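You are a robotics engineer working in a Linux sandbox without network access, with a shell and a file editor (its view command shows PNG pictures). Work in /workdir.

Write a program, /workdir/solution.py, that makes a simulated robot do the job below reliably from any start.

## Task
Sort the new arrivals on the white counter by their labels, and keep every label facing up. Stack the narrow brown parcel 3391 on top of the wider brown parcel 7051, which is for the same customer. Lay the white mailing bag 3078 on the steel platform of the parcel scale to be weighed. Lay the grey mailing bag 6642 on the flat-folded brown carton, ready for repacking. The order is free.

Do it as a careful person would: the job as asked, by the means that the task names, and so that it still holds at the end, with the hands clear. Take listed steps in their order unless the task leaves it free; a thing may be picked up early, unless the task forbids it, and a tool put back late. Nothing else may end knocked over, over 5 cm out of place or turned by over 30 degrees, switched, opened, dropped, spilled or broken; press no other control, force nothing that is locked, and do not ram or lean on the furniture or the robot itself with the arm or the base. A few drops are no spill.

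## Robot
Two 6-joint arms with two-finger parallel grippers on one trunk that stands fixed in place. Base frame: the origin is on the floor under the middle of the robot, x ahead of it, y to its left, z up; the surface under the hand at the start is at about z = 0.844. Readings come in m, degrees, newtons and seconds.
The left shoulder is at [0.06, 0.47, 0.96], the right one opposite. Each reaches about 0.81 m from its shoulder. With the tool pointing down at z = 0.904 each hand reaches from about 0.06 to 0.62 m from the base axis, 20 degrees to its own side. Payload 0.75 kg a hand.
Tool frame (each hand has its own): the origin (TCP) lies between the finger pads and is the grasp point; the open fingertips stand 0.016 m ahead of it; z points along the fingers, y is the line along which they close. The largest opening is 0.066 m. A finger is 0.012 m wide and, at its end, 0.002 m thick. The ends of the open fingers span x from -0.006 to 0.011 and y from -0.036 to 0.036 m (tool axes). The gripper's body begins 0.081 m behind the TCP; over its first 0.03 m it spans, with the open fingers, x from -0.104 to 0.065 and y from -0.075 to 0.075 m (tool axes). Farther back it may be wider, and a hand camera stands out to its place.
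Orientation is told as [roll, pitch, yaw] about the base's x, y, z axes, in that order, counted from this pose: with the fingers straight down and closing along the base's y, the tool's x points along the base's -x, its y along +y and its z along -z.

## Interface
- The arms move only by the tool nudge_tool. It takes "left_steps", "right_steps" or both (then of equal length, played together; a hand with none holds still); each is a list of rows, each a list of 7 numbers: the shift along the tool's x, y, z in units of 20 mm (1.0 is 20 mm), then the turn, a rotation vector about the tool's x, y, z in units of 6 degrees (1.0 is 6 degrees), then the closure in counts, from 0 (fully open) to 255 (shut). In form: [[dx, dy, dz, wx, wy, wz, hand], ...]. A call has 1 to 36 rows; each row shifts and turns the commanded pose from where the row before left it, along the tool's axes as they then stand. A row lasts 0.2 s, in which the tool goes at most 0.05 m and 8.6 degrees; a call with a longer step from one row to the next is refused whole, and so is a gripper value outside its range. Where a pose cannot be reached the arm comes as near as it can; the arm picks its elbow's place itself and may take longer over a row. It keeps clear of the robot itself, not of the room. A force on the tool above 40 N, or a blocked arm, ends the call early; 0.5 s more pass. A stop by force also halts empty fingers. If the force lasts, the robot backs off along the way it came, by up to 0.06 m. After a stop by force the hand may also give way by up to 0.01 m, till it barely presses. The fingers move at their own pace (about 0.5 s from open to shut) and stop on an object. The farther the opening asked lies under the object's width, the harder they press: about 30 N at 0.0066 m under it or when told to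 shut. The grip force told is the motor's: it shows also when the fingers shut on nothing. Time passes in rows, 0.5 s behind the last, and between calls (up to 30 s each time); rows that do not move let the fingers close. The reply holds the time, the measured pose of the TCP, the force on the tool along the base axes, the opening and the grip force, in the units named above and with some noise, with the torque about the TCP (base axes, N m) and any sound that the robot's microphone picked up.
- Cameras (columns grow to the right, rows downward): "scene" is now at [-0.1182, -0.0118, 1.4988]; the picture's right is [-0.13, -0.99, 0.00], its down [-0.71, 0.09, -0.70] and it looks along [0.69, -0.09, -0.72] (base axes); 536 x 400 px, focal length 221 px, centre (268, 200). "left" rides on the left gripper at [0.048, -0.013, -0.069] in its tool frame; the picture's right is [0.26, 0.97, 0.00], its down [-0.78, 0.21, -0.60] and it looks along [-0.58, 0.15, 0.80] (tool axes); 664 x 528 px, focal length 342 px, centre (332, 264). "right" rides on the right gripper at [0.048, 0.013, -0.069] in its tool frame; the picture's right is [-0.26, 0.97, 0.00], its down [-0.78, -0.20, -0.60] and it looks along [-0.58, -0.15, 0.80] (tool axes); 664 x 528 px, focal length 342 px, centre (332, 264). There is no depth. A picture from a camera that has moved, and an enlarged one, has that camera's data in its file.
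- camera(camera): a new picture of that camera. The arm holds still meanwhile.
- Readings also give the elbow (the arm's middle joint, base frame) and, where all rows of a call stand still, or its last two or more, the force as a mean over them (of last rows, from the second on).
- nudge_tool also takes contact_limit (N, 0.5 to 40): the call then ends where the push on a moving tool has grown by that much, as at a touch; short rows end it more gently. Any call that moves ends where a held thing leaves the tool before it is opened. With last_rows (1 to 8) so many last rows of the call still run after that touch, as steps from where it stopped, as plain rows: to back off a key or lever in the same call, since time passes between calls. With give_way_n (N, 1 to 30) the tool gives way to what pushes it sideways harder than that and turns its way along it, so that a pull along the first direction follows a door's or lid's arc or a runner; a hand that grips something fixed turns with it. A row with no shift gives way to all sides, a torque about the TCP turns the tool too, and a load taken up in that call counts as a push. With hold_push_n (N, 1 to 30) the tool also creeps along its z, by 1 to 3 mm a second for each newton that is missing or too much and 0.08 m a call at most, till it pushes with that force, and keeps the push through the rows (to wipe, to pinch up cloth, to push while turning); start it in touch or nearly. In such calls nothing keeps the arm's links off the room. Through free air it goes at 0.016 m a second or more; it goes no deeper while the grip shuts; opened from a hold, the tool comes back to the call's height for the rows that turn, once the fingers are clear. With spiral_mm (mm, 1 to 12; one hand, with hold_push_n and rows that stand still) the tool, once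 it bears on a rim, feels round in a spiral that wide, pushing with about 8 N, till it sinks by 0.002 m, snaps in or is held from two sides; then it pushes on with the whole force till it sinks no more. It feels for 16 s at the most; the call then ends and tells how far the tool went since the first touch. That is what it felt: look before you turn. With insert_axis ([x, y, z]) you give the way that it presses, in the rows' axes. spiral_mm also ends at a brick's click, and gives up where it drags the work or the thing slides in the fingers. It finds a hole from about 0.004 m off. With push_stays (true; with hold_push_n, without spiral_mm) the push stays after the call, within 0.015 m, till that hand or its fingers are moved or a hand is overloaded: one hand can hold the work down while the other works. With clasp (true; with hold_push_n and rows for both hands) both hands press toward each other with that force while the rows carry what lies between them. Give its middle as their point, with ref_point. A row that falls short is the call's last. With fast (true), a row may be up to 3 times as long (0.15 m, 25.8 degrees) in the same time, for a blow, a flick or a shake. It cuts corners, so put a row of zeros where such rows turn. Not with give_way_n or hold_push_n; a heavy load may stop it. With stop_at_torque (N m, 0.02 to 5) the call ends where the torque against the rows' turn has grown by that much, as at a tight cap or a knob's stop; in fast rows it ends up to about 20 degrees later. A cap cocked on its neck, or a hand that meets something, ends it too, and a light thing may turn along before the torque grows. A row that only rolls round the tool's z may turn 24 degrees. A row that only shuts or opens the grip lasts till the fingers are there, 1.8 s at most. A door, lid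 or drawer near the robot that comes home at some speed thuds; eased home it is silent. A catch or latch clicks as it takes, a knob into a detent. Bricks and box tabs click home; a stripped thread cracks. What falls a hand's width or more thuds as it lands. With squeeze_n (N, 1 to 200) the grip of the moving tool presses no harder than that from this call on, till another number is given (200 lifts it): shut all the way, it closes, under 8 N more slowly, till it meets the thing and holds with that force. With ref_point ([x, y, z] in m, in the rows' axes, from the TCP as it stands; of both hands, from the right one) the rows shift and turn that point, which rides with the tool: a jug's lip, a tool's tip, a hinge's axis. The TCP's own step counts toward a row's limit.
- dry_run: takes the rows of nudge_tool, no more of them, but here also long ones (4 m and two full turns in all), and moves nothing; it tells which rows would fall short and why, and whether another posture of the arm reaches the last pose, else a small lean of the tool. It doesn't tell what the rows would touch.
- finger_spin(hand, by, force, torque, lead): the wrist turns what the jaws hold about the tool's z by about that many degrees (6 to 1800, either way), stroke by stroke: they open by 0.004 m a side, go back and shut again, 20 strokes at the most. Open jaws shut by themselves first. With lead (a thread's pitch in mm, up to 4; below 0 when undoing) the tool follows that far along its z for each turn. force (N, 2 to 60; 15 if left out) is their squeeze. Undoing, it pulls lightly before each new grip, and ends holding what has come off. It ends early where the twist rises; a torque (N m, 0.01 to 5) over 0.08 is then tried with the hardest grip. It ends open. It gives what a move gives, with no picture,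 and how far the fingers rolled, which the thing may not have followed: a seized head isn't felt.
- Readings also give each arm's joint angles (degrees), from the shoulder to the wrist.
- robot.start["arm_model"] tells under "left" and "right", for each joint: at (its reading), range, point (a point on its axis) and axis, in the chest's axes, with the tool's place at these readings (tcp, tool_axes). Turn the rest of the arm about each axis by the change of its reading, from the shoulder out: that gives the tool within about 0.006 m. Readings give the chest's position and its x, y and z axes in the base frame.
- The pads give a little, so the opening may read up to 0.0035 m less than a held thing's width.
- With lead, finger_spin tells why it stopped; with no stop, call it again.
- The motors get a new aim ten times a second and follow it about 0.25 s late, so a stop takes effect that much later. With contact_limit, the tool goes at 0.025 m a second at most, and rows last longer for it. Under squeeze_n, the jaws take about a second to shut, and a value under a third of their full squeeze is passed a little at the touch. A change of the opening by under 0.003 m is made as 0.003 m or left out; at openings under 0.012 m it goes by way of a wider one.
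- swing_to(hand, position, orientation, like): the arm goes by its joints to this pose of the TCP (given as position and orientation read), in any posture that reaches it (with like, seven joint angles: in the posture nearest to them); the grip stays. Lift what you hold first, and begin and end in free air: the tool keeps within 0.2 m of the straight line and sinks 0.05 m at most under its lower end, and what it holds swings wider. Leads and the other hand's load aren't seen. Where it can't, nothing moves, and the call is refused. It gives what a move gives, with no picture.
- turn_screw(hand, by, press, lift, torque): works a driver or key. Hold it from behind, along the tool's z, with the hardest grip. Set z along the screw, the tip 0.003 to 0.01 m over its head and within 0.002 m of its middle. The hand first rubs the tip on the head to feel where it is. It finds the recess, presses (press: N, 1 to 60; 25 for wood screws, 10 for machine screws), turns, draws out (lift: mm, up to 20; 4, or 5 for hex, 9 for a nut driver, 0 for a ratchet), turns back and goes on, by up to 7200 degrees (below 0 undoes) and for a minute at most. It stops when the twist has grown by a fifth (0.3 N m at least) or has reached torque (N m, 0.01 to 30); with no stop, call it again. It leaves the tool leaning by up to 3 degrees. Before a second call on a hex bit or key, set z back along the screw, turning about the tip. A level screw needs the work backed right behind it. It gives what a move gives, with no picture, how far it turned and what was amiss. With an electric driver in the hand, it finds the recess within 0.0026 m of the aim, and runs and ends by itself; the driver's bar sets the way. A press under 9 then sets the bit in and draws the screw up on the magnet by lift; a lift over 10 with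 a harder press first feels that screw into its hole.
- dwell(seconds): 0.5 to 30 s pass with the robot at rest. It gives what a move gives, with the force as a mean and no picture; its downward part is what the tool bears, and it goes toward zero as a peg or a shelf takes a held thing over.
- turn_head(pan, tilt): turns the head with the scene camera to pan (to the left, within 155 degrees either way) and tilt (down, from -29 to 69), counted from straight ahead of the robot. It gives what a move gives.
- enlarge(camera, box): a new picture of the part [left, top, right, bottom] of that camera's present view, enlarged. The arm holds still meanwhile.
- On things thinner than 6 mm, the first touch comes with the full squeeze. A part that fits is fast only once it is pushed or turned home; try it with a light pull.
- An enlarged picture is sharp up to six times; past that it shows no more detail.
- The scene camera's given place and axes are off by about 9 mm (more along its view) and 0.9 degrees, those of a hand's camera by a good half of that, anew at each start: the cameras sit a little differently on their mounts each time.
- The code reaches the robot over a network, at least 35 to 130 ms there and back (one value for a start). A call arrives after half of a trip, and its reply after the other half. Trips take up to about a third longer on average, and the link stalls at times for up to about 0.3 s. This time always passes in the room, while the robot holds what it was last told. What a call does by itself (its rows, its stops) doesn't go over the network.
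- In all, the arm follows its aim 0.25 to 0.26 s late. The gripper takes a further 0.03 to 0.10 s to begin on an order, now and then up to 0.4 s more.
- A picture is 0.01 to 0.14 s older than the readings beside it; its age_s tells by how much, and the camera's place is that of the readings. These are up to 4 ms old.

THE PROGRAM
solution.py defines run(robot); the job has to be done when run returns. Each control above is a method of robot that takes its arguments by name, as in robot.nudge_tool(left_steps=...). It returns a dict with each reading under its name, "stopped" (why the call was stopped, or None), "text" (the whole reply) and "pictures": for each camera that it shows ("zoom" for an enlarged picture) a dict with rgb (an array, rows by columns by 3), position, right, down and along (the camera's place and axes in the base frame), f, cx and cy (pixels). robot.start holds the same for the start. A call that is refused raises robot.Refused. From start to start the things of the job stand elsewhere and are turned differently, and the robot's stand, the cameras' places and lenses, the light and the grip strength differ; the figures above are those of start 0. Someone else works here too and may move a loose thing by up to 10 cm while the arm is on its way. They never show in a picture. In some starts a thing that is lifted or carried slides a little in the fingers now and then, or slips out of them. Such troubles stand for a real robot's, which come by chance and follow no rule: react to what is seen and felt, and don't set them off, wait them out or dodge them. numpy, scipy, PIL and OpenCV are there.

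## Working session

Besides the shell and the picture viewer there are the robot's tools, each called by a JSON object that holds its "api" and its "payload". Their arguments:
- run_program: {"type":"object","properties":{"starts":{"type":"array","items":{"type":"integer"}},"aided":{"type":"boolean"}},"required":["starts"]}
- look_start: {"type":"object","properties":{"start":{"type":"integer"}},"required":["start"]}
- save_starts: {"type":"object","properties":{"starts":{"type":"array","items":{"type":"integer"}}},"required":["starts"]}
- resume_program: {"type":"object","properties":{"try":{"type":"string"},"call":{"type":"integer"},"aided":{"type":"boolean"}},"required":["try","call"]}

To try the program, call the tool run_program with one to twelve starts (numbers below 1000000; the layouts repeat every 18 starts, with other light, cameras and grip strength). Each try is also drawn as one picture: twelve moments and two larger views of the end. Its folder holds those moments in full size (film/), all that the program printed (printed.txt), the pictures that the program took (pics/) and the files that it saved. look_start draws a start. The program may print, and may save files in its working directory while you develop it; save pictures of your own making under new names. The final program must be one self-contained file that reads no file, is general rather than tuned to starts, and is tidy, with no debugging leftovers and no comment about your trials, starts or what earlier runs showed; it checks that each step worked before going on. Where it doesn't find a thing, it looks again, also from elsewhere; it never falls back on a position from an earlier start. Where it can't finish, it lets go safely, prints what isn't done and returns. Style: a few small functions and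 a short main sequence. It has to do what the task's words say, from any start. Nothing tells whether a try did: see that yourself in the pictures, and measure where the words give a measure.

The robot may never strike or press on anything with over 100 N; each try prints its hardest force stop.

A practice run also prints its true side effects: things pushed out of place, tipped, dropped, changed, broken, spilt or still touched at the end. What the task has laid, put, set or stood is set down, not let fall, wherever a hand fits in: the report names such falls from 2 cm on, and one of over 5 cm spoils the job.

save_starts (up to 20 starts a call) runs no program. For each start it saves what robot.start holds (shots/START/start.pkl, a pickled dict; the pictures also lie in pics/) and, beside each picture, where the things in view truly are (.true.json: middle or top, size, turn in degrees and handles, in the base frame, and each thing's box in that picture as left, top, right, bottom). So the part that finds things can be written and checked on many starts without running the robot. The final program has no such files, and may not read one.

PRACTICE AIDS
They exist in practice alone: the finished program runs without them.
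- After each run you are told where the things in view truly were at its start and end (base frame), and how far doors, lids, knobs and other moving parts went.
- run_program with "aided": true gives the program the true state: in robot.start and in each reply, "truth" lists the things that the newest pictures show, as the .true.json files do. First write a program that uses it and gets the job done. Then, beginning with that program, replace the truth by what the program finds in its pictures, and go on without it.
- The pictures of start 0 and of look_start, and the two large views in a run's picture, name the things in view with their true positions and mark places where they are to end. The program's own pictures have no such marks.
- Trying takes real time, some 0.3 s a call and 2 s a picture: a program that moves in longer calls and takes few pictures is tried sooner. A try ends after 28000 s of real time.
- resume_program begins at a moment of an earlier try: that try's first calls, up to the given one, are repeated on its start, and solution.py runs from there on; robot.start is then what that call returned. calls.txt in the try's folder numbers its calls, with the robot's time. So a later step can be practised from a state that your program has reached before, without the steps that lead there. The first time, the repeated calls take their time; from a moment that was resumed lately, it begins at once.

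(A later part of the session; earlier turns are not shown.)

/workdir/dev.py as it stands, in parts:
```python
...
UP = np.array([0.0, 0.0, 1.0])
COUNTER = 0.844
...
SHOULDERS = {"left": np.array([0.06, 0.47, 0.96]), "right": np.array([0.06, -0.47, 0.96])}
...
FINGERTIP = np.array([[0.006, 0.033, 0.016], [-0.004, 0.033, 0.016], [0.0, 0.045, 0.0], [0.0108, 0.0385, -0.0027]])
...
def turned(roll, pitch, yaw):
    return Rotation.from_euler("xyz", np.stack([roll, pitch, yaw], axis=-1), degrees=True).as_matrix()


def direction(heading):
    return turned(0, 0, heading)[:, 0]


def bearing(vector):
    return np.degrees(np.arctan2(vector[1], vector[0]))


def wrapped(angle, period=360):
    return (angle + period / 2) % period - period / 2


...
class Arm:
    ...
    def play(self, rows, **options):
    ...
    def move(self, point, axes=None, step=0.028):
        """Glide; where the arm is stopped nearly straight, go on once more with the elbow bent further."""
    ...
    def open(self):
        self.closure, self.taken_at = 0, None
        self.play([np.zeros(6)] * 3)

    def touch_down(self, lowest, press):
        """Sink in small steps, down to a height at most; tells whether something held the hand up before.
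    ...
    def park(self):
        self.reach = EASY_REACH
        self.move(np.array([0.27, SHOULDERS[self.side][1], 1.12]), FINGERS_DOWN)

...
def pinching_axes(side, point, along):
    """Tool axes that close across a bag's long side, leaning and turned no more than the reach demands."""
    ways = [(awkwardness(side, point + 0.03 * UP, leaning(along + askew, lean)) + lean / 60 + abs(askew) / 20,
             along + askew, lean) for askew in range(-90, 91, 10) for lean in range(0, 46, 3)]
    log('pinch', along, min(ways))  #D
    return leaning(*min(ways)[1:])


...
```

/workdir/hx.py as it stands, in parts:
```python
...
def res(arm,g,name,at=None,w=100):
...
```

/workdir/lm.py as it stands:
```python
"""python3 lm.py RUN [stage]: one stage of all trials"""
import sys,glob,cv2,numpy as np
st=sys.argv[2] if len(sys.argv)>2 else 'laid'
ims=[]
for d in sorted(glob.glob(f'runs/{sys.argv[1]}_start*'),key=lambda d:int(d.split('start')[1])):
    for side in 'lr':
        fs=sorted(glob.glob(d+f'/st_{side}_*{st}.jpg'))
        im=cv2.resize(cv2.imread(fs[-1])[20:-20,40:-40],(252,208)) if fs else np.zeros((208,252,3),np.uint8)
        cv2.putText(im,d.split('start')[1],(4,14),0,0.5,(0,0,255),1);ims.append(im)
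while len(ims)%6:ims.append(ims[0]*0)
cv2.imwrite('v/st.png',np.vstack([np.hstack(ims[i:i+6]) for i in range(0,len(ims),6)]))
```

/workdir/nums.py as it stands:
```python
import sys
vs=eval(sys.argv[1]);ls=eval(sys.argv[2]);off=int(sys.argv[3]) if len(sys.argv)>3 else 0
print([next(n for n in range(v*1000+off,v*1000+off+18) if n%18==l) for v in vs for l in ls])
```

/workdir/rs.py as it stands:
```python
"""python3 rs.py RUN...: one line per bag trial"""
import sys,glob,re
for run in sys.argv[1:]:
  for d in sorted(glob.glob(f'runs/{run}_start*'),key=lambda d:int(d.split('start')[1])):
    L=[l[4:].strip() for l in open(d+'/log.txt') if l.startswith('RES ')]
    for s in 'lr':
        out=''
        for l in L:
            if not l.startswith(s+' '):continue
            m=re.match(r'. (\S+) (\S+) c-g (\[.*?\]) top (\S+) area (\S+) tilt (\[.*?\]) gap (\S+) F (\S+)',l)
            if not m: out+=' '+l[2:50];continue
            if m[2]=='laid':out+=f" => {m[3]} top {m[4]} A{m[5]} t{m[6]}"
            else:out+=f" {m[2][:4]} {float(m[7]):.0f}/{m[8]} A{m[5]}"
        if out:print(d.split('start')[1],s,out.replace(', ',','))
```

{"api": "run_program", "payload": {"starts": [9006,9013,9002,10014,10003,10010,11004,11011,11000,12012,12001,12008], "aided": true}}

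```text
start 9006: the program ran to its end; ended at 78 s after 51 calls; force stops 0; side effects: none; picture: runs/029_start9006/film.png
truly, at the start (base frame, m): parcel middle [0.393, 0.126, 0.881], turned 58.0 degrees; parcel middle [0.66, 0.112, 0.891], turned 47.0 degrees; mailing bag middle [0.624, 0.349, 0.854]; scale platform top [0.399, 0.38, 0.888], turned -90.0 degrees; mailing bag middle [0.638, -0.182, 0.855]; flat-folded carton middle [0.394, -0.308, 0.847], turned -90.0 degrees; scale tare key middle [0.254, 0.3, 0.877], slid to -0.0 (shut 0.0, open 0.002); parcel scale middle [0.37, 0.38, 0.866], turned -90.0 degrees; scale power switch middle [0.255, 0.465, 0.879], turned to 12.0 degrees (shut -12.0, open 12.0)
truly, at the end (base frame, m): parcel middle [0.393, 0.126, 0.881], turned 58.0 degrees; parcel middle [0.66, 0.112, 0.891], turned 47.0 degrees; mailing bag middle [0.404, 0.389, 0.916]; scale platform top [0.399, 0.38, 0.888], turned -90.0 degrees; mailing bag middle [0.406, -0.333, 0.892]; flat-folded carton middle [0.394, -0.308, 0.847], turned -90.0 degrees; scale power switch middle [0.255, 0.465, 0.879], turned to 12.0 degrees (shut -12.0, open 12.0); parcel scale middle [0.37, 0.38, 0.866], turned -90.0 degrees; scale tare key middle [0.254, 0.3, 0.877], slid to -0.0 (shut 0.0, open 0.002)
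truly, parts that move: scale tare key slides from 0 (shut) to 2 (open) mm: -0 at the start, -0 to -0 on the way, -0 at the end; scale power switch turns from -12 (shut) to 12 (open) degrees: 12 at the start, 12 to 12 on the way, 12 at the end

start 9013: the program ran to its end; ended at 77 s after 51 calls; force stops 0; side effects: none; picture: runs/029_start9013/film.png
truly, at the start (base frame, m): parcel middle [0.32, 0.077, 0.881], turned -59.0 degrees; parcel middle [0.563, 0.009, 0.891], turned -94.0 degrees; mailing bag middle [0.624, 0.248, 0.854]; scale platform top [0.399, 0.28, 0.888], turned -90.0 degrees; mailing bag middle [0.638, -0.283, 0.855]; flat-folded carton middle [0.417, -0.352, 0.847], turned -79.0 degrees; scale tare key middle [0.254, 0.2, 0.877], slid to -0.0 (shut 0.0, open 0.002); parcel scale middle [0.37, 0.28, 0.866], turned -90.0 degrees; scale power switch middle [0.255, 0.365, 0.879], turned to 12.0 degrees (shut -12.0, open 12.0)
truly, at the end (base frame, m): parcel middle [0.32, 0.077, 0.881], turned -59.0 degrees; parcel middle [0.563, 0.009, 0.891], turned -94.0 degrees; mailing bag middle [0.4, 0.272, 0.904]; scale platform top [0.399, 0.28, 0.888], turned -90.0 degrees; mailing bag middle [0.424, -0.364, 0.878]; flat-folded carton middle [0.417, -0.352, 0.847], turned -79.0 degrees; scale power switch middle [0.255, 0.365, 0.879], turned to 12.0 degrees (shut -12.0, open 12.0); parcel scale middle [0.37, 0.28, 0.866], turned -90.0 degrees; scale tare key middle [0.254, 0.2, 0.877], slid to -0.0 (shut 0.0, open 0.002)
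truly, parts that move: scale tare key slides from 0 (shut) to 2 (open) mm: -0 at the start, -0 to -0 on the way, -0 at the end; scale power switch turns from -12 (shut) to 12 (open) degrees: 12 at the start, 12 to 12 on the way, 12 at the end

start 9002: the program ran to its end; ended at 72 s after 41 calls; force stops 0; side effects: none; picture: runs/029_start9002/film.png
truly, at the start (base frame, m): parcel middle [0.309, -0.114, 0.881], turned 157.0 degrees; parcel middle [0.531, -0.09, 0.891], turned 164.0 degrees; mailing bag middle [0.624, 0.149, 0.854]; scale platform top [0.399, 0.18, 0.888], turned -90.0 degrees; mailing bag middle [0.638, -0.382, 0.855]; flat-folded carton middle [0.413, -0.419, 0.847], turned -85.0 degrees; scale tare key middle [0.254, 0.1, 0.877], slid to -0.0 (shut 0.0, open 0.002); parcel scale middle [0.37, 0.18, 0.866], turned -90.0 degrees; scale power switch middle [0.255, 0.265, 0.879], turned to 12.0 degrees (shut -12.0, open 12.0)
truly, at the end (base frame, m): parcel middle [0.309, -0.114, 0.881], turned 157.0 degrees; parcel middle [0.531, -0.09, 0.891], turned 164.0 degrees; mailing bag middle [0.463, 0.214, 0.912]; scale platform top [0.399, 0.18, 0.888], turned -90.0 degrees; mailing bag middle [0.409, -0.44, 0.887]; flat-folded carton middle [0.413, -0.419, 0.847], turned -85.0 degrees; scale power switch middle [0.255, 0.265, 0.879], turned to 12.0 degrees (shut -12.0, open 12.0); parcel scale middle [0.37, 0.18, 0.866], turned -90.0 degrees; scale tare key middle [0.254, 0.1, 0.877], slid to -0.0 (shut 0.0, open 0.002)
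truly, parts that move: scale tare key slides from 0 (shut) to 2 (open) mm: -0 at the start, -0 to -0 on the way, -0 at the end; scale power switch turns from -12 (shut) to 12 (open) degrees: 12 at the start, 12 to 12 on the way, 12 at the end

start 10014: the program ran to its end; ended at 81 s after 54 calls; force stops 0; side effects: none; picture: runs/029_start10014/film.png
truly, at the start (base frame, m): parcel middle [0.393, 0.126, 0.881], turned 58.0 degrees; parcel middle [0.66, 0.112, 0.891], turned 47.0 degrees; mailing bag middle [0.624, 0.348, 0.854]; scale platform top [0.399, 0.38, 0.888], turned -90.0 degrees; mailing bag middle [0.638, -0.182, 0.855]; flat-folded carton middle [0.394, -0.308, 0.847], turned -90.0 degrees; scale tare key middle [0.254, 0.3, 0.877], slid to -0.0 (shut 0.0, open 0.002); parcel scale middle [0.37, 0.38, 0.866], turned -90.0 degrees; scale power switch middle [0.255, 0.465, 0.879], turned to 12.0 degrees (shut -12.0, open 12.0)
truly, at the end (base frame, m): parcel middle [0.393, 0.126, 0.881], turned 58.0 degrees; parcel middle [0.66, 0.112, 0.891], turned 47.0 degrees; mailing bag middle [0.396, 0.393, 0.916]; mailing bag middle [0.419, -0.312, 0.878]; flat-folded carton middle [0.394, -0.308, 0.847], turned -90.0 degrees; scale power switch middle [0.255, 0.465, 0.879], turned to 12.0 degrees (shut -12.0, open 12.0); parcel scale middle [0.37, 0.38, 0.866], turned -90.0 degrees; scale tare key middle [0.254, 0.3, 0.877], slid to -0.0 (shut 0.0, open 0.002)
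truly, parts that move: scale tare key slides from 0 (shut) to 2 (open) mm: -0 at the start, -0 to -0 on the way, -0 at the end; scale power switch turns from -12 (shut) to 12 (open) degrees: 12 at the start, 12 to 12 on the way, 12 at the end

start 10003: the program ran to its end; ended at 81 s after 52 calls; force stops 0; side effects: none; picture: runs/029_start10003/film.png
truly, at the start (base frame, m): parcel middle [0.32, 0.077, 0.881], turned -59.0 degrees; parcel middle [0.563, 0.009, 0.891], turned -94.0 degrees; mailing bag middle [0.624, 0.248, 0.854]; scale platform top [0.399, 0.28, 0.888], turned -90.0 degrees; mailing bag middle [0.638, -0.283, 0.855]; flat-folded carton middle [0.417, -0.352, 0.847], turned -79.0 degrees; scale tare key middle [0.254, 0.2, 0.877], slid to -0.0 (shut 0.0, open 0.002); parcel scale middle [0.37, 0.28, 0.866], turned -90.0 degrees; scale power switch middle [0.255, 0.365, 0.879], turned to 12.0 degrees (shut -12.0, open 12.0)
truly, at the end (base frame, m): parcel middle [0.32, 0.077, 0.881], turned -59.0 degrees; parcel middle [0.563, 0.009, 0.891], turned -94.0 degrees; mailing bag middle [0.413, 0.296, 0.917]; scale platform top [0.399, 0.28, 0.888], turned -90.0 degrees; mailing bag middle [0.419, -0.37, 0.883]; flat-folded carton middle [0.417, -0.352, 0.847], turned -79.0 degrees; scale power switch middle [0.255, 0.365, 0.879], turned to 12.0 degrees (shut -12.0, open 12.0); parcel scale middle [0.37, 0.28, 0.866], turned -90.0 degrees; scale tare key middle [0.254, 0.2, 0.877], slid to -0.0 (shut 0.0, open 0.002)
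truly, parts that move: scale tare key slides from 0 (shut) to 2 (open) mm: -0 at the start, -0 to -0 on the way, -0 at the end; scale power switch turns from -12 (shut) to 12 (open) degrees: 12 at the start, 12 to 12 on the way, 12 at the end

start 10010: the program ran to its end; ended at 81 s after 48 calls; force stops 0; side effects: none; picture: runs/029_start10010/film.png
truly, at the start (base frame, m): parcel middle [0.309, -0.114, 0.881], turned 157.0 degrees; parcel middle [0.531, -0.09, 0.891], turned 164.0 degrees; mailing bag middle [0.624, 0.148, 0.854]; scale platform top [0.399, 0.18, 0.888], turned -90.0 degrees; mailing bag middle [0.638, -0.382, 0.855]; flat-folded carton middle [0.413, -0.419, 0.847], turned -85.0 degrees; scale tare key middle [0.254, 0.1, 0.877], slid to -0.0 (shut 0.0, open 0.002); parcel scale middle [0.37, 0.18, 0.866], turned -90.0 degrees; scale power switch middle [0.255, 0.265, 0.879], turned to 12.0 degrees (shut -12.0, open 12.0)
truly, at the end (base frame, m): parcel middle [0.309, -0.114, 0.881], turned 157.0 degrees; parcel middle [0.531, -0.09, 0.891], turned 164.0 degrees; mailing bag middle [0.399, 0.191, 0.919]; scale platform top [0.399, 0.18, 0.888], turned -90.0 degrees; mailing bag middle [0.389, -0.432, 0.881]; flat-folded carton middle [0.413, -0.419, 0.847], turned -85.0 degrees; scale power switch middle [0.255, 0.265, 0.879], turned to 12.0 degrees (shut -12.0, open 12.0); parcel scale middle [0.37, 0.18, 0.866], turned -90.0 degrees; scale tare key middle [0.254, 0.1, 0.877], slid to -0.0 (shut 0.0, open 0.002)
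truly, parts that move: scale tare key slides from 0 (shut) to 2 (open) mm: -0 at the start, -0 to -0 on the way, -0 at the end; scale power switch turns from -12 (shut) to 12 (open) degrees: 12 at the start, 12 to 12 on the way, 12 at the end

start 11004: the program ran to its end; ended at 84 s after 53 calls; force stops 0; side effects: none; picture: runs/029_start11004/film.png
truly, at the start (base frame, m): parcel middle [0.393, 0.126, 0.881], turned 58.0 degrees; parcel middle [0.66, 0.112, 0.891], turned 47.0 degrees; mailing bag middle [0.624, 0.349, 0.854]; scale platform top [0.399, 0.38, 0.888], turned -90.0 degrees; mailing bag middle [0.638, -0.182, 0.855]; flat-folded carton middle [0.394, -0.308, 0.847], turned -90.0 degrees; scale tare key middle [0.254, 0.3, 0.877], slid to -0.0 (shut 0.0, open 0.002); parcel scale middle [0.37, 0.38, 0.866], turned -90.0 degrees; scale power switch middle [0.255, 0.465, 0.879], turned to 12.0 degrees (shut -12.0, open 12.0)
truly, at the end (base frame, m): parcel middle [0.393, 0.126, 0.881], turned 58.0 degrees; parcel middle [0.66, 0.112, 0.891], turned 47.0 degrees; mailing bag middle [0.419, 0.399, 0.916]; scale platform top [0.399, 0.38, 0.888], turned -90.0 degrees; mailing bag middle [0.405, -0.33, 0.881]; flat-folded carton middle [0.394, -0.308, 0.847], turned -90.0 degrees; scale power switch middle [0.255, 0.465, 0.879], turned to 12.0 degrees (shut -12.0, open 12.0); parcel scale middle [0.37, 0.38, 0.866], turned -90.0 degrees; scale tare key middle [0.254, 0.3, 0.877], slid to -0.0 (shut 0.0, open 0.002)
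truly, parts that move: scale tare key slides from 0 (shut) to 2 (open) mm: -0 at the start, -0 to -0 on the way, -0 at the end; scale power switch turns from -12 (shut) to 12 (open) degrees: 12 at the start, 12 to 12 on the way, 12 at the end

start 11011: the program ran to its end; ended at 79 s after 53 calls; force stops 0; side effects: none; picture: runs/029_start11011/film.png
truly, at the start (base frame, m): parcel middle [0.32, 0.077, 0.881], turned -59.0 degrees; parcel middle [0.563, 0.009, 0.891], turned -94.0 degrees; mailing bag middle [0.624, 0.249, 0.854]; scale platform top [0.399, 0.28, 0.888], turned -90.0 degrees; mailing bag middle [0.638, -0.282, 0.855]; flat-folded carton middle [0.417, -0.352, 0.847], turned -79.0 degrees; scale tare key middle [0.254, 0.2, 0.877], slid to -0.0 (shut 0.0, open 0.002); parcel scale middle [0.37, 0.28, 0.866], turned -90.0 degrees; scale power switch middle [0.255, 0.365, 0.879], turned to 12.0 degrees (shut -12.0, open 12.0)
truly, at the end (base frame, m): parcel middle [0.32, 0.077, 0.881], turned -59.0 degrees; parcel middle [0.563, 0.009, 0.891], turned -94.0 degrees; mailing bag middle [0.408, 0.297, 0.917]; scale platform top [0.399, 0.28, 0.888], turned -90.0 degrees; mailing bag middle [0.443, -0.387, 0.882]; flat-folded carton middle [0.417, -0.352, 0.847], turned -79.0 degrees; scale power switch middle [0.255, 0.365, 0.879], turned to 12.0 degrees (shut -12.0, open 12.0); parcel scale middle [0.37, 0.28, 0.866], turned -90.0 degrees; scale tare key middle [0.254, 0.2, 0.877], slid to -0.0 (shut 0.0, open 0.002)
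truly, parts that move: scale tare key slides from 0 (shut) to 2 (open) mm: -0 at the start, -0 to -0 on the way, -0 at the end; scale power switch turns from -12 (shut) to 12 (open) degrees: 12 at the start, 12 to 12 on the way, 12 at the end

start 11000: the program ran to its end; ended at 72 s after 44 calls; force stops 0; side effects: none; picture: runs/029_start11000/film.png
truly, at the start (base frame, m): parcel middle [0.309, -0.114, 0.881], turned 157.0 degrees; parcel middle [0.531, -0.09, 0.891], turned 164.0 degrees; mailing bag middle [0.624, 0.149, 0.854]; scale platform top [0.399, 0.18, 0.888], turned -90.0 degrees; mailing bag middle [0.638, -0.382, 0.855]; flat-folded carton middle [0.413, -0.419, 0.847], turned -85.0 degrees; scale tare key middle [0.254, 0.1, 0.877], slid to -0.0 (shut 0.0, open 0.002); parcel scale middle [0.37, 0.18, 0.866], turned -90.0 degrees; scale power switch middle [0.255, 0.265, 0.879], turned to 12.0 degrees (shut -12.0, open 12.0)
truly, at the end (base frame, m): parcel middle [0.309, -0.114, 0.881], turned 157.0 degrees; parcel middle [0.531, -0.09, 0.891], turned 164.0 degrees; mailing bag middle [0.416, 0.202, 0.925]; scale platform top [0.399, 0.18, 0.888], turned -90.0 degrees; mailing bag middle [0.484, -0.444, 0.875]; flat-folded carton middle [0.413, -0.419, 0.847], turned -85.0 degrees; scale power switch middle [0.255, 0.265, 0.879], turned to 12.0 degrees (shut -12.0, open 12.0); parcel scale middle [0.37, 0.18, 0.866], turned -90.0 degrees; scale tare key middle [0.254, 0.1, 0.877], slid to -0.0 (shut 0.0, open 0.002)
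truly, parts that move: scale tare key slides from 0 (shut) to 2 (open) mm: -0 at the start, -0 to -0 on the way, -0 at the end; scale power switch turns from -12 (shut) to 12 (open) degrees: 12 at the start, 12 to 12 on the way, 12 at the end

start 12012: the program ran to its end; ended at 80 s after 51 calls; force stops 0; side effects: none; picture: runs/029_start12012/film.png
truly, at the start (base frame, m): parcel middle [0.393, 0.126, 0.881], turned 58.0 degrees; parcel middle [0.66, 0.112, 0.891], turned 47.0 degrees; mailing bag middle [0.624, 0.348, 0.854]; scale platform top [0.399, 0.38, 0.888], turned -90.0 degrees; mailing bag middle [0.638, -0.182, 0.855]; flat-folded carton middle [0.394, -0.308, 0.847], turned -90.0 degrees; scale tare key middle [0.254, 0.3, 0.877], slid to -0.0 (shut 0.0, open 0.002); parcel scale middle [0.37, 0.38, 0.866], turned -90.0 degrees; scale power switch middle [0.255, 0.465, 0.879], turned to 12.0 degrees (shut -12.0, open 12.0)
truly, at the end (base frame, m): parcel middle [0.393, 0.126, 0.881], turned 58.0 degrees; parcel middle [0.66, 0.112, 0.891], turned 47.0 degrees; mailing bag middle [0.411, 0.395, 0.915]; mailing bag middle [0.401, -0.323, 0.881]; flat-folded carton middle [0.394, -0.308, 0.847], turned -90.0 degrees; scale power switch middle [0.255, 0.465, 0.879], turned to 12.0 degrees (shut -12.0, open 12.0); parcel scale middle [0.37, 0.38, 0.866], turned -90.0 degrees; scale tare key middle [0.254, 0.3, 0.877], slid to -0.0 (shut 0.0, open 0.002)
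truly, parts that move: scale tare key slides from 0 (shut) to 2 (open) mm: -0 at the start, -0 to -0 on the way, -0 at the end; scale power switch turns from -12 (shut) to 12 (open) degrees: 12 at the start, 12 to 12 on the way, 12 at the end

start 12001: the program ran to its end; ended at 74 s after 50 calls; force stops 0; side effects: none; picture: runs/029_start12001/film.png
truly, at the start (base frame, m): parcel middle [0.32, 0.077, 0.881], turned -59.0 degrees; parcel middle [0.563, 0.009, 0.891], turned -94.0 degrees; mailing bag middle [0.624, 0.248, 0.854]; scale platform top [0.399, 0.28, 0.888], turned -90.0 degrees; mailing bag middle [0.638, -0.283, 0.855]; flat-folded carton middle [0.417, -0.352, 0.847], turned -79.0 degrees; scale tare key middle [0.254, 0.2, 0.877], slid to -0.0 (shut 0.0, open 0.002); parcel scale middle [0.37, 0.28, 0.866], turned -90.0 degrees; scale power switch middle [0.255, 0.365, 0.879], turned to 12.0 degrees (shut -12.0, open 12.0)
truly, at the end (base frame, m): parcel middle [0.32, 0.077, 0.881], turned -59.0 degrees; parcel middle [0.563, 0.009, 0.891], turned -94.0 degrees; mailing bag middle [0.4, 0.286, 0.913]; mailing bag middle [0.426, -0.35, 0.879]; flat-folded carton middle [0.417, -0.352, 0.847], turned -79.0 degrees; scale power switch middle [0.255, 0.365, 0.879], turned to 12.0 degrees (shut -12.0, open 12.0); parcel scale middle [0.37, 0.28, 0.866], turned -90.0 degrees; scale tare key middle [0.254, 0.2, 0.877], slid to -0.0 (shut 0.0, open 0.002)
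truly, parts that move: scale tare key slides from 0 (shut) to 2 (open) mm: -0 at the start, -0 to -0 on the way, -0 at the end; scale power switch turns from -12 (shut) to 12 (open) degrees: 12 at the start, 12 to 12 on the way, 12 at the end

start 12008: the program ran to its end; ended at 77 s after 50 calls; force stops 0; side effects: none; picture: runs/029_start12008/film.png
truly, at the start (base frame, m): parcel middle [0.309, -0.114, 0.881], turned 157.0 degrees; parcel middle [0.531, -0.09, 0.891], turned 164.0 degrees; mailing bag middle [0.624, 0.148, 0.854]; scale platform top [0.399, 0.18, 0.888], turned -90.0 degrees; mailing bag middle [0.638, -0.382, 0.855]; flat-folded carton middle [0.413, -0.419, 0.847], turned -85.0 degrees; scale tare key middle [0.254, 0.1, 0.877], slid to -0.0 (shut 0.0, open 0.002); parcel scale middle [0.37, 0.18, 0.866], turned -90.0 degrees; scale power switch middle [0.255, 0.265, 0.879], turned to 12.0 degrees (shut -12.0, open 12.0)
truly, at the end (base frame, m): parcel middle [0.309, -0.114, 0.881], turned 157.0 degrees; parcel middle [0.531, -0.09, 0.891], turned 164.0 degrees; mailing bag middle [0.406, 0.183, 0.911]; scale platform top [0.399, 0.18, 0.888], turned -90.0 degrees; mailing bag middle [0.406, -0.434, 0.883]; flat-folded carton middle [0.413, -0.419, 0.847], turned -85.0 degrees; scale power switch middle [0.255, 0.265, 0.879], turned to 12.0 degrees (shut -12.0, open 12.0); parcel scale middle [0.37, 0.18, 0.866], turned -90.0 degrees; scale tare key middle [0.254, 0.1, 0.877], slid to -0.0 (shut 0.0, open 0.002)
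truly, parts that move: scale tare key slides from 0 (shut) to 2 (open) mm: -0 at the start, -0 to -0 on the way, -0 at the end; scale power switch turns from -12 (shut) to 12 (open) degrees: 12 at the start, 12 to 12 on the way, 12 at the end
```

```bash
cd /workdir && python3 rs.py 029; python3 lm.py 029
```

```text
9002 l  shut 13/18 A67 FAIL stopped in row 10 (left hand): the held thi
9002 r  shut 24/17 A75 carr 13/18 A32 down 12/20 A45 => [-4,-21,37] top 91 A47 t[-11,24]
9006 l  shut 13/18 A79 carr 9/18 A51 down 9/20 A59 => [5,9,28] top 65 A64 t[-9,4]
9006 r  shut 27/18 A71 carr 2/20 A20 down 2/18 A47 => [12,-25,42] top 91 A55 t[-22,2]
9013 l  shut 13/19 A76 carr 12/18 A54 down 12/20 A71 => [1,-8,16] top 37 A90 t[-4,5]
9013 r  shut 26/18 A78 carr 13/18 A41 down 13/19 A47 => [7,-12,28] top 68 A49 t[-10,-1]
10003 l  shut 12/18 A72 carr 10/20 A32 down 10/19 A43 => [14,16,29] top 70 A53 t[5,1]
10003 r  shut 26/19 A75 carr 2/20 A25 down 2/19 A34 => [2,-18,33] top 75 A42 t[-13,15]
10010 l  shut 13/17 A72 carr 4/7 A42 down 3/6 A54 => [0,11,31] top 71 A58 t[-22,-4]
10010 r  shut 4/2 A87 carr 1/21 A34 down 0/20 A44 => [-24,-13,31] top 66 A50 t[-5,-4]
10014 l  shut 10/18 A67 carr 8/15 A42 down 9/17 A51 => [-3,13,28] top 67 A55 t[-16,-4]
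10014 r  shut 26/21 A77 carr 14/13 A54 down 2/22 A57 => [25,-4,28] top 72 A65 t[-6,-10]
11000 l  shut 15/18 A76 carr 2/18 A28 down 2/19 A34 => [17,22,37] top 80 A46 t[-29,-6]
11000 r  shut 27/17 A70 FAIL stopped in row 12 (right hand): the held th
11004 l  shut 15/18 A79 carr 12/20 A49 down 10/21 A62 => [20,19,28] top 60 A66 t[-8,6]
11004 r  shut 28/17 A71 carr 14/19 A39 down 13/18 A47 => [11,-22,31] top 73 A52 t[-13,-5]
11011 l  shut 14/18 A75 carr 11/19 A35 down 11/19 A42 => [9,17,29] top 68 A54 t[-7,-5]
11011 r  shut 27/18 A80 carr 2/20 A34 down 2/19 A48 => [26,-35,32] top 88 A48 t[-15,-2]
12001 l  shut 11/32 A82 carr 8/24 A56 down 9/26 A65 => [1,6,25] top 61 A70 t[-9,8]
12001 r  shut 24/31 A74 carr 11/23 A43 down 11/23 A52 => [9,2,29] top 72 A52 t[-3,-9]
12008 l  shut 11/21 A79 carr 4/5 A43 down 3/4 A62 => [7,3,23] top 62 A66 t[0,3]
12008 r  shut 24/21 A70 carr 12/22 A28 down 12/21 A45 => [-7,-15,33] top 107 A45 t[2,11]
12012 l  shut 13/20 A75 carr 9/20 A43 down 7/17 A55 => [12,15,27] top 60 A60 t[-3,0]
12012 r  shut 26/22 A72 carr 3/23 A41 down 2/23 A44 => [7,-15,31] top 72 A47 t[-27,9]
```

View /workdir/v/st.png

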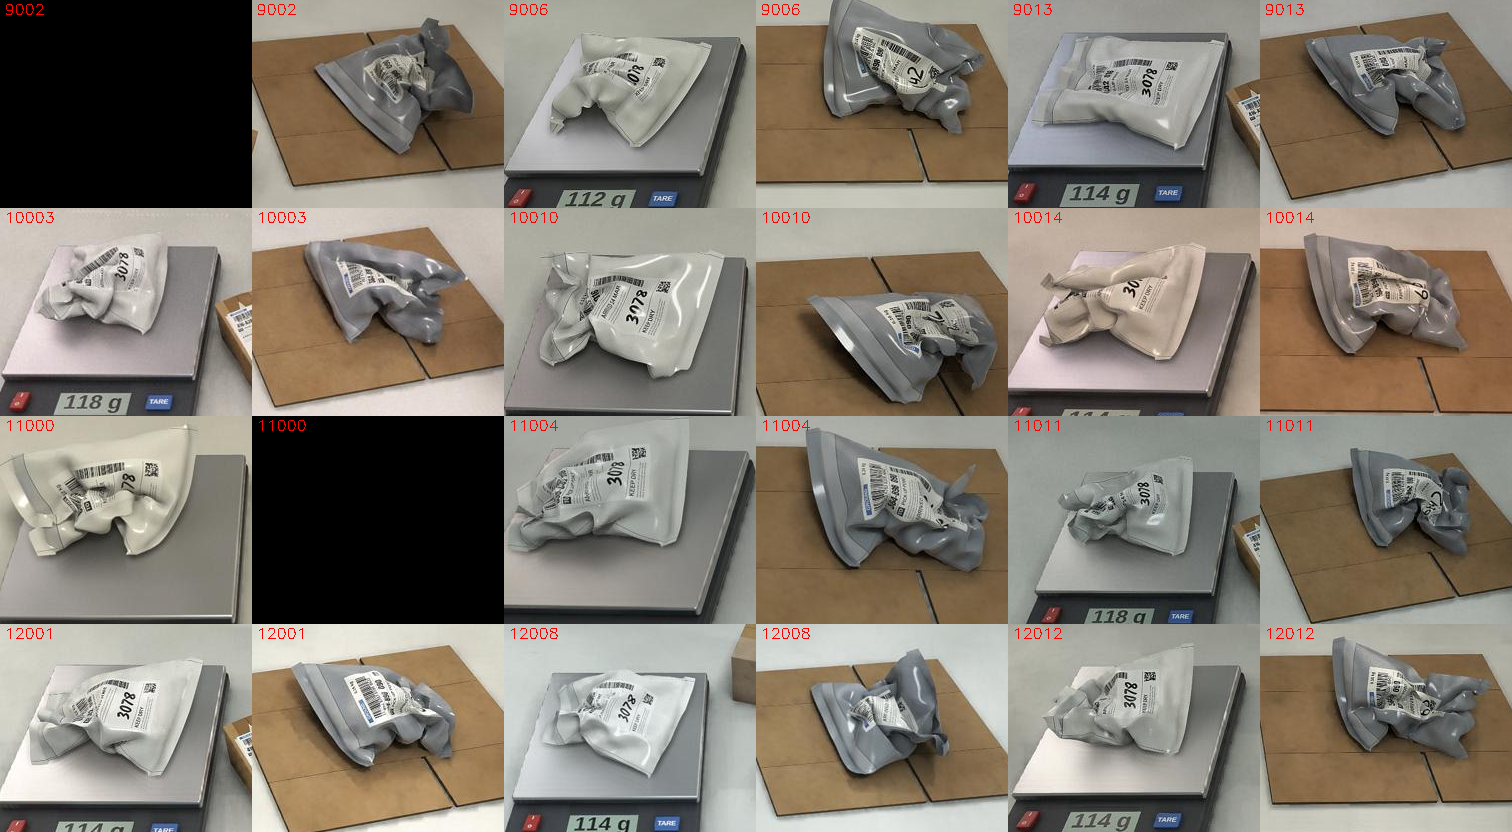

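```bash
cd /workdir && cat > q3.py <<'EOF'
def carry(arm,bag,g,name,dx=-0.04,outset=0.0,high=0.06,rel=0.04,sq=20,tilt=0,over=0.0):
    outward = bearing(bag.point - SHOULDERS[arm.side])
    inward = direction(outward + wrapped(bag.yaw - outward, 180))
    across = np.cross(UP,inward);across*=np.sign(across[0])
    p=bag.point - outset * inward + dx*across
    axes = pinching_axes(arm.side, p-0.02*UP, bearing(inward))
    point = p - FINGERTIP[0, 2] * axes[:, 2] * [1, 1, 0]
    arm.move(point + 0.12 * UP, axes);arm.move(point + 0.05 * UP, step=0.015)
    arm.move(np.array([*point[:2], COUNTER + 0.025]), step=0.01)
    arm.touch_down(COUNTER - 0.01, 0.012)
    b0=np.array([*bag.point[:2],COUNTER])
    arm.closure, arm.taken_at = 255, (arm.point, arm.aim_axes)
    arm.play([np.zeros(6)] * 3, squeeze_n=sq)
    res(arm,b0,name+' shut')
    pinch, axes = arm.aim, arm.aim_axes
    T=turned(0,-tilt,0)@axes
    arm.move(np.array([*pinch[:2], g[2] + high+0.02]), T, 0.012)
    goal = g + (pinch - bag.point) * [1, 1, 0]
    arm.move((goal+np.array([*pinch[:2],g[2]]))/2 + (high+0.01) * UP, T, 0.012);res(arm,g,name+' half',g+0.05*UP+0.1*X,130)
    arm.move(goal + high * UP+0.4*high*X, T, 0.012)
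    arm.move(goal + rel * UP-over*X, axes, 0.012)
    res(arm,g,name+' down',w=120)
    arm.open()
    arm.move(arm.aim + 0.12 * UP);arm.park();res(arm,g,name+' laid',w=120)
V={13:dict(),14:dict(high=0.09,tilt=20),15:dict(high=0.15,tilt=20),16:dict(high=0.09,tilt=45,outset=0.015)}
def trial(arm,bag,g,k):
    v=int(os.getcwd().split('start')[1])//1000
    carry(arm,bag,g,'V%d'%v,**V[v])
EOF
cat dev.py hx.py q3.py > solution.py; python3 nums.py 13,14,15,16 1,13
```

```text
[13015, 13009, 14005, 14017, 15013, 15007, 16003, 16015]
```

{"api": "run_program", "payload": {"starts": [13015,13009,14005,14017,15013,15007,16003,16015], "aided": true}}

```text
start 13015: the program ran to its end; ended at 70 s after 44 calls; force stops 0; side effects: none; picture: runs/030_start13015/film.png
truly, at the start (base frame, m): parcel middle [0.466, 0.11, 0.881], turned -46.0 degrees; parcel middle [0.679, 0.057, 0.891], turned -68.0 degrees; mailing bag middle [0.624, 0.299, 0.854]; scale platform top [0.399, 0.33, 0.888], turned -90.0 degrees; mailing bag middle [0.638, -0.232, 0.855]; flat-folded carton middle [0.396, -0.331, 0.847], turned -77.0 degrees; scale tare key middle [0.254, 0.25, 0.877], slid to -0.0 (shut 0.0, open 0.002); parcel scale middle [0.37, 0.33, 0.866], turned -90.0 degrees; scale power switch middle [0.255, 0.415, 0.879], turned to 12.0 degrees (shut -12.0, open 12.0)
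truly, at the end (base frame, m): parcel middle [0.466, 0.11, 0.881], turned -46.0 degrees; parcel middle [0.679, 0.057, 0.891], turned -68.0 degrees; mailing bag middle [0.391, 0.335, 0.912]; mailing bag middle [0.39, -0.337, 0.875]; flat-folded carton middle [0.396, -0.331, 0.847], turned -77.0 degrees; scale power switch middle [0.255, 0.415, 0.879], turned to 12.0 degrees (shut -12.0, open 12.0); parcel scale middle [0.37, 0.33, 0.866], turned -90.0 degrees; scale tare key middle [0.254, 0.25, 0.877], slid to -0.0 (shut 0.0, open 0.002)
truly, parts that move: scale tare key slides from 0 (shut) to 2 (open) mm: -0 at the start, -0 to -0 on the way, -0 at the end; scale power switch turns from -12 (shut) to 12 (open) degrees: 12 at the start, 12 to 12 on the way, 12 at the end

start 13009: the program ran to its end; ended at 72 s after 46 calls; force stops 0; side effects: none; picture: runs/030_start13009/film.png
truly, at the start (base frame, m): parcel middle [0.32, 0.077, 0.881], turned -59.0 degrees; parcel middle [0.563, 0.009, 0.891], turned -94.0 degrees; mailing bag middle [0.624, 0.248, 0.854]; scale platform top [0.399, 0.28, 0.888], turned -90.0 degrees; mailing bag middle [0.638, -0.283, 0.855]; flat-folded carton middle [0.417, -0.352, 0.847], turned -79.0 degrees; scale tare key middle [0.254, 0.2, 0.877], slid to -0.0 (shut 0.0, open 0.002); parcel scale middle [0.37, 0.28, 0.866], turned -90.0 degrees; scale power switch middle [0.255, 0.365, 0.879], turned to 12.0 degrees (shut -12.0, open 12.0)
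truly, at the end (base frame, m): parcel middle [0.32, 0.077, 0.881], turned -59.0 degrees; parcel middle [0.563, 0.009, 0.891], turned -94.0 degrees; mailing bag middle [0.391, 0.277, 0.906]; scale platform top [0.399, 0.28, 0.888], turned -90.0 degrees; mailing bag middle [0.413, -0.347, 0.876]; flat-folded carton middle [0.417, -0.352, 0.847], turned -79.0 degrees; scale power switch middle [0.255, 0.365, 0.879], turned to 12.0 degrees (shut -12.0, open 12.0); parcel scale middle [0.37, 0.28, 0.866], turned -90.0 degrees; scale tare key middle [0.254, 0.2, 0.877], slid to -0.0 (shut 0.0, open 0.002)
truly, parts that move: scale tare key slides from 0 (shut) to 2 (open) mm: -0 at the start, -0 to -0 on the way, -0 at the end; scale power switch turns from -12 (shut) to 12 (open) degrees: 12 at the start, 12 to 12 on the way, 12 at the end

start 14005: the program ran to its end; ended at 72 s after 44 calls; force stops 0; side effects: none; picture: runs/030_start14005/film.png
truly, at the start (base frame, m): parcel middle [0.466, 0.11, 0.881], turned -46.0 degrees; parcel middle [0.679, 0.057, 0.891], turned -68.0 degrees; mailing bag middle [0.624, 0.298, 0.854]; scale platform top [0.399, 0.33, 0.888], turned -90.0 degrees; mailing bag middle [0.638, -0.232, 0.855]; flat-folded carton middle [0.396, -0.331, 0.847], turned -77.0 degrees; scale tare key middle [0.254, 0.25, 0.877], slid to -0.0 (shut 0.0, open 0.002); parcel scale middle [0.37, 0.33, 0.866], turned -90.0 degrees; scale power switch middle [0.255, 0.415, 0.879], turned to 12.0 degrees (shut -12.0, open 12.0)
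truly, at the end (base frame, m): parcel middle [0.466, 0.11, 0.881], turned -46.0 degrees; parcel middle [0.679, 0.057, 0.891], turned -68.0 degrees; mailing bag middle [0.38, 0.327, 0.911]; scale platform top [0.399, 0.33, 0.888], turned -90.0 degrees; mailing bag middle [0.394, -0.315, 0.874]; flat-folded carton middle [0.396, -0.331, 0.847], turned -77.0 degrees; scale power switch middle [0.255, 0.415, 0.879], turned to 12.0 degrees (shut -12.0, open 12.0); parcel scale middle [0.37, 0.33, 0.866], turned -90.0 degrees; scale tare key middle [0.254, 0.25, 0.877], slid to -0.0 (shut 0.0, open 0.002)
truly, parts that move: scale tare key slides from 0 (shut) to 2 (open) mm: -0 at the start, -0 to -0 on the way, -0 at the end; scale power switch turns from -12 (shut) to 12 (open) degrees: 12 at the start, 12 to 12 on the way, 12 at the end

start 14017: the program ran to its end; ended at 74 s after 46 calls; force stops 0; side effects: none; picture: runs/030_start14017/film.png
truly, at the start (base frame, m): parcel middle [0.32, 0.077, 0.881], turned -59.0 degrees; parcel middle [0.563, 0.009, 0.891], turned -94.0 degrees; mailing bag middle [0.624, 0.248, 0.854]; scale platform top [0.399, 0.28, 0.888], turned -90.0 degrees; mailing bag middle [0.638, -0.283, 0.855]; flat-folded carton middle [0.417, -0.352, 0.847], turned -79.0 degrees; scale tare key middle [0.254, 0.2, 0.877], slid to -0.0 (shut 0.0, open 0.002); parcel scale middle [0.37, 0.28, 0.866], turned -90.0 degrees; scale power switch middle [0.255, 0.365, 0.879], turned to 12.0 degrees (shut -12.0, open 12.0)
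truly, at the end (base frame, m): parcel middle [0.32, 0.077, 0.881], turned -59.0 degrees; parcel middle [0.563, 0.009, 0.891], turned -94.0 degrees; mailing bag middle [0.385, 0.294, 0.911]; scale platform top [0.399, 0.28, 0.888], turned -90.0 degrees; mailing bag middle [0.4, -0.348, 0.88]; flat-folded carton middle [0.417, -0.352, 0.847], turned -79.0 degrees; scale power switch middle [0.255, 0.365, 0.879], turned to 12.0 degrees (shut -12.0, open 12.0); parcel scale middle [0.37, 0.28, 0.866], turned -90.0 degrees; scale tare key middle [0.254, 0.2, 0.877], slid to -0.0 (shut 0.0, open 0.002)
truly, parts that move: scale tare key slides from 0 (shut) to 2 (open) mm: -0 at the start, -0 to -0 on the way, -0 at the end; scale power switch turns from -12 (shut) to 12 (open) degrees: 12 at the start, 12 to 12 on the way, 12 at the end

start 15013: the program ran to its end; ended at 73 s after 44 calls; force stops 0; side effects: none; picture: runs/030_start15013/film.png
truly, at the start (base frame, m): parcel middle [0.466, 0.11, 0.881], turned -46.0 degrees; parcel middle [0.679, 0.057, 0.891], turned -68.0 degrees; mailing bag middle [0.624, 0.298, 0.854]; scale platform top [0.399, 0.33, 0.888], turned -90.0 degrees; mailing bag middle [0.638, -0.232, 0.855]; flat-folded carton middle [0.396, -0.331, 0.847], turned -77.0 degrees; scale tare key middle [0.254, 0.25, 0.877], slid to -0.0 (shut 0.0, open 0.002); parcel scale middle [0.37, 0.33, 0.866], turned -90.0 degrees; scale power switch middle [0.255, 0.415, 0.879], turned to 12.0 degrees (shut -12.0, open 12.0)
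truly, at the end (base frame, m): parcel middle [0.466, 0.11, 0.881], turned -46.0 degrees; parcel middle [0.679, 0.057, 0.891], turned -68.0 degrees; mailing bag middle [0.388, 0.333, 0.909]; scale platform top [0.399, 0.33, 0.888], turned -90.0 degrees; mailing bag middle [0.378, -0.323, 0.872]; flat-folded carton middle [0.396, -0.331, 0.847], turned -77.0 degrees; scale power switch middle [0.255, 0.415, 0.879], turned to 12.0 degrees (shut -12.0, open 12.0); parcel scale middle [0.37, 0.33, 0.866], turned -90.0 degrees; scale tare key middle [0.254, 0.25, 0.877], slid to -0.0 (shut 0.0, open 0.002)
truly, parts that move: scale tare key slides from 0 (shut) to 2 (open) mm: -0 at the start, -0 to -0 on the way, -0 at the end; scale power switch turns from -12 (shut) to 12 (open) degrees: 12 at the start, 12 to 12 on the way, 12 at the end

start 15007: the program ran to its end; ended at 72 s after 41 calls; force stops 0; side effects: none; picture: runs/030_start15007/film.png
truly, at the start (base frame, m): parcel middle [0.32, 0.077, 0.881], turned -59.0 degrees; parcel middle [0.563, 0.009, 0.891], turned -94.0 degrees; mailing bag middle [0.624, 0.249, 0.854]; scale platform top [0.399, 0.28, 0.888], turned -90.0 degrees; mailing bag middle [0.638, -0.282, 0.855]; flat-folded carton middle [0.417, -0.352, 0.847], turned -79.0 degrees; scale tare key middle [0.254, 0.2, 0.877], slid to -0.0 (shut 0.0, open 0.002); parcel scale middle [0.37, 0.28, 0.866], turned -90.0 degrees; scale power switch middle [0.255, 0.365, 0.879], turned to 12.0 degrees (shut -12.0, open 12.0)
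truly, at the end (base frame, m): parcel middle [0.32, 0.077, 0.881], turned -59.0 degrees; parcel middle [0.563, 0.009, 0.891], turned -94.0 degrees; mailing bag middle [0.457, 0.293, 0.909]; scale platform top [0.399, 0.28, 0.888], turned -90.0 degrees; mailing bag middle [0.402, -0.347, 0.873]; flat-folded carton middle [0.417, -0.352, 0.847], turned -79.0 degrees; scale power switch middle [0.255, 0.365, 0.879], turned to 12.0 degrees (shut -12.0, open 12.0); parcel scale middle [0.37, 0.28, 0.866], turned -90.0 degrees; scale tare key middle [0.254, 0.2, 0.877], slid to -0.0 (shut 0.0, open 0.002)
truly, parts that move: scale tare key slides from 0 (shut) to 2 (open) mm: -0 at the start, -0 to -0 on the way, -0 at the end; scale power switch turns from -12 (shut) to 12 (open) degrees: 12 at the start, 12 to 12 on the way, 12 at the end

start 16003: the program ran to its end; ended at 66 s after 37 calls; force stops 0; side effects: none; picture: runs/030_start16003/film.png
truly, at the start (base frame, m): parcel middle [0.466, 0.11, 0.881], turned -46.0 degrees; parcel middle [0.679, 0.057, 0.891], turned -68.0 degrees; mailing bag middle [0.624, 0.298, 0.854]; scale platform top [0.399, 0.33, 0.888], turned -90.0 degrees; mailing bag middle [0.638, -0.232, 0.855]; flat-folded carton middle [0.396, -0.331, 0.847], turned -77.0 degrees; scale tare key middle [0.254, 0.25, 0.877], slid to -0.0 (shut 0.0, open 0.002); parcel scale middle [0.37, 0.33, 0.866], turned -90.0 degrees; scale power switch middle [0.255, 0.415, 0.879], turned to 12.0 degrees (shut -12.0, open 12.0)
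truly, at the end (base frame, m): parcel middle [0.466, 0.11, 0.881], turned -46.0 degrees; parcel middle [0.679, 0.057, 0.891], turned -68.0 degrees; mailing bag middle [0.391, 0.353, 0.913]; scale platform top [0.399, 0.33, 0.888], turned -90.0 degrees; mailing bag middle [0.648, -0.236, 0.867]; flat-folded carton middle [0.396, -0.331, 0.847], turned -77.0 degrees; scale power switch middle [0.255, 0.415, 0.879], turned to 12.0 degrees (shut -12.0, open 12.0); parcel scale middle [0.37, 0.33, 0.866], turned -90.0 degrees; scale tare key middle [0.254, 0.25, 0.877], slid to -0.0 (shut 0.0, open 0.002)
truly, parts that move: scale tare key slides from 0 (shut) to 2 (open) mm: -0 at the start, -0 to -0 on the way, -0 at the end; scale power switch turns from -12 (shut) to 12 (open) degrees: 12 at the start, 12 to 12 on the way, 12 at the end

start 16015: the program ran to its end; ended at 68 s after 38 calls; force stops 0; side effects: none; picture: runs/030_start16015/film.png
truly, at the start (base frame, m): parcel middle [0.32, 0.077, 0.881], turned -59.0 degrees; parcel middle [0.563, 0.009, 0.891], turned -94.0 degrees; mailing bag middle [0.624, 0.248, 0.854]; scale platform top [0.399, 0.28, 0.888], turned -90.0 degrees; mailing bag middle [0.638, -0.283, 0.855]; flat-folded carton middle [0.417, -0.352, 0.847], turned -79.0 degrees; scale tare key middle [0.254, 0.2, 0.877], slid to -0.0 (shut 0.0, open 0.002); parcel scale middle [0.37, 0.28, 0.866], turned -90.0 degrees; scale power switch middle [0.255, 0.365, 0.879], turned to 12.0 degrees (shut -12.0, open 12.0)
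truly, at the end (base frame, m): parcel middle [0.32, 0.077, 0.881], turned -59.0 degrees; parcel middle [0.563, 0.009, 0.891], turned -94.0 degrees; mailing bag middle [0.414, 0.311, 0.927]; scale platform top [0.399, 0.28, 0.888], turned -90.0 degrees; mailing bag middle [0.651, -0.293, 0.865]; flat-folded carton middle [0.417, -0.352, 0.847], turned -79.0 degrees; scale power switch middle [0.255, 0.365, 0.879], turned to 12.0 degrees (shut -12.0, open 12.0); parcel scale middle [0.37, 0.28, 0.866], turned -90.0 degrees; scale tare key middle [0.254, 0.2, 0.877], slid to -0.0 (shut 0.0, open 0.002)
truly, parts that move: scale tare key slides from 0 (shut) to 2 (open) mm: -0 at the start, -0 to -0 on the way, -0 at the end; scale power switch turns from -12 (shut) to 12 (open) degrees: 12 at the start, 12 to 12 on the way, 12 at the end
```

```bash
cd /workdir && python3 rs.py 030; python3 lm.py 030; cp v/st.png v/a.png; python3 lm.py 030 half; python3 -c "
import cv2,numpy as np
cv2.imwrite('v/st.png',np.vstack([cv2.imread('v/a.png'),cv2.imread('v/st.png')]))"
```

```text
13009 l  shut 13/19 A77 half 12/14 A62 down 11/18 A65 => [-8,-3,18] top 45 A80 t[-7,-1]
13009 r  shut 17/15 A69 half 13/16 A56 down 13/15 A57 => [-4,5,26] top 70 A65 t[-8,-13]
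13015 l  shut 13/18 A68 half 13/19 A63 down 13/19 A60 => [-8,5,24] top 76 A71 t[-24,3]
13015 r  shut 21/18 A79 half 12/20 A71 down 12/20 A67 => [-6,-6,25] top 63 A74 t[-14,4]
14005 l  shut 14/19 A70 half 13/18 A57 down 13/17 A69 => [-19,-3,23] top 87 A71 t[-16,-9]
14005 r  shut 22/16 A80 half 2/19 A62 down 2/19 A64 => [-2,16,24] top 60 A72 t[-8,-9]
14017 l  shut 14/18 A80 half 10/18 A65 down 6/18 A71 => [-14,14,23] top 68 A74 t[-17,2]
14017 r  shut 22/16 A77 half 14/17 A72 down 12/16 A73 => [-17,4,30] top 65 A77 t[-16,-10]
15007 l  shut 14/16 A80 half 12/22 A65 FAIL stopped in row 5 (left hand): the held thin
15007 r  shut 17/17 A70 half 13/19 A65 down 4/19 A69 => [-15,5,23] top 56 A79 t[-16,-3]
15013 l  shut 14/17 A67 half 12/23 A60 down 11/23 A70 => [-11,3,21] top 72 A75 t[-20,6]
15013 r  shut 22/17 A80 half 12/21 A64 down 11/20 A72 => [-18,8,22] top 59 A75 t[-8,-1]
16003 l  shut 14/19 A69 half 12/17 A51 down 9/18 A63 => [-8,23,25] top 85 A65 t[-21,-4]
16003 r  shut 27/19 A72 FAIL stopped in row 9 (right hand): the held thi
16015 l  shut 14/18 A67 half 9/21 A34 down 2/19 A38 => [15,31,39] top 92 A46 t[-27,-19]
16015 r  shut 28/17 A72 FAIL stopped in row 10 (right hand): the held th
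```

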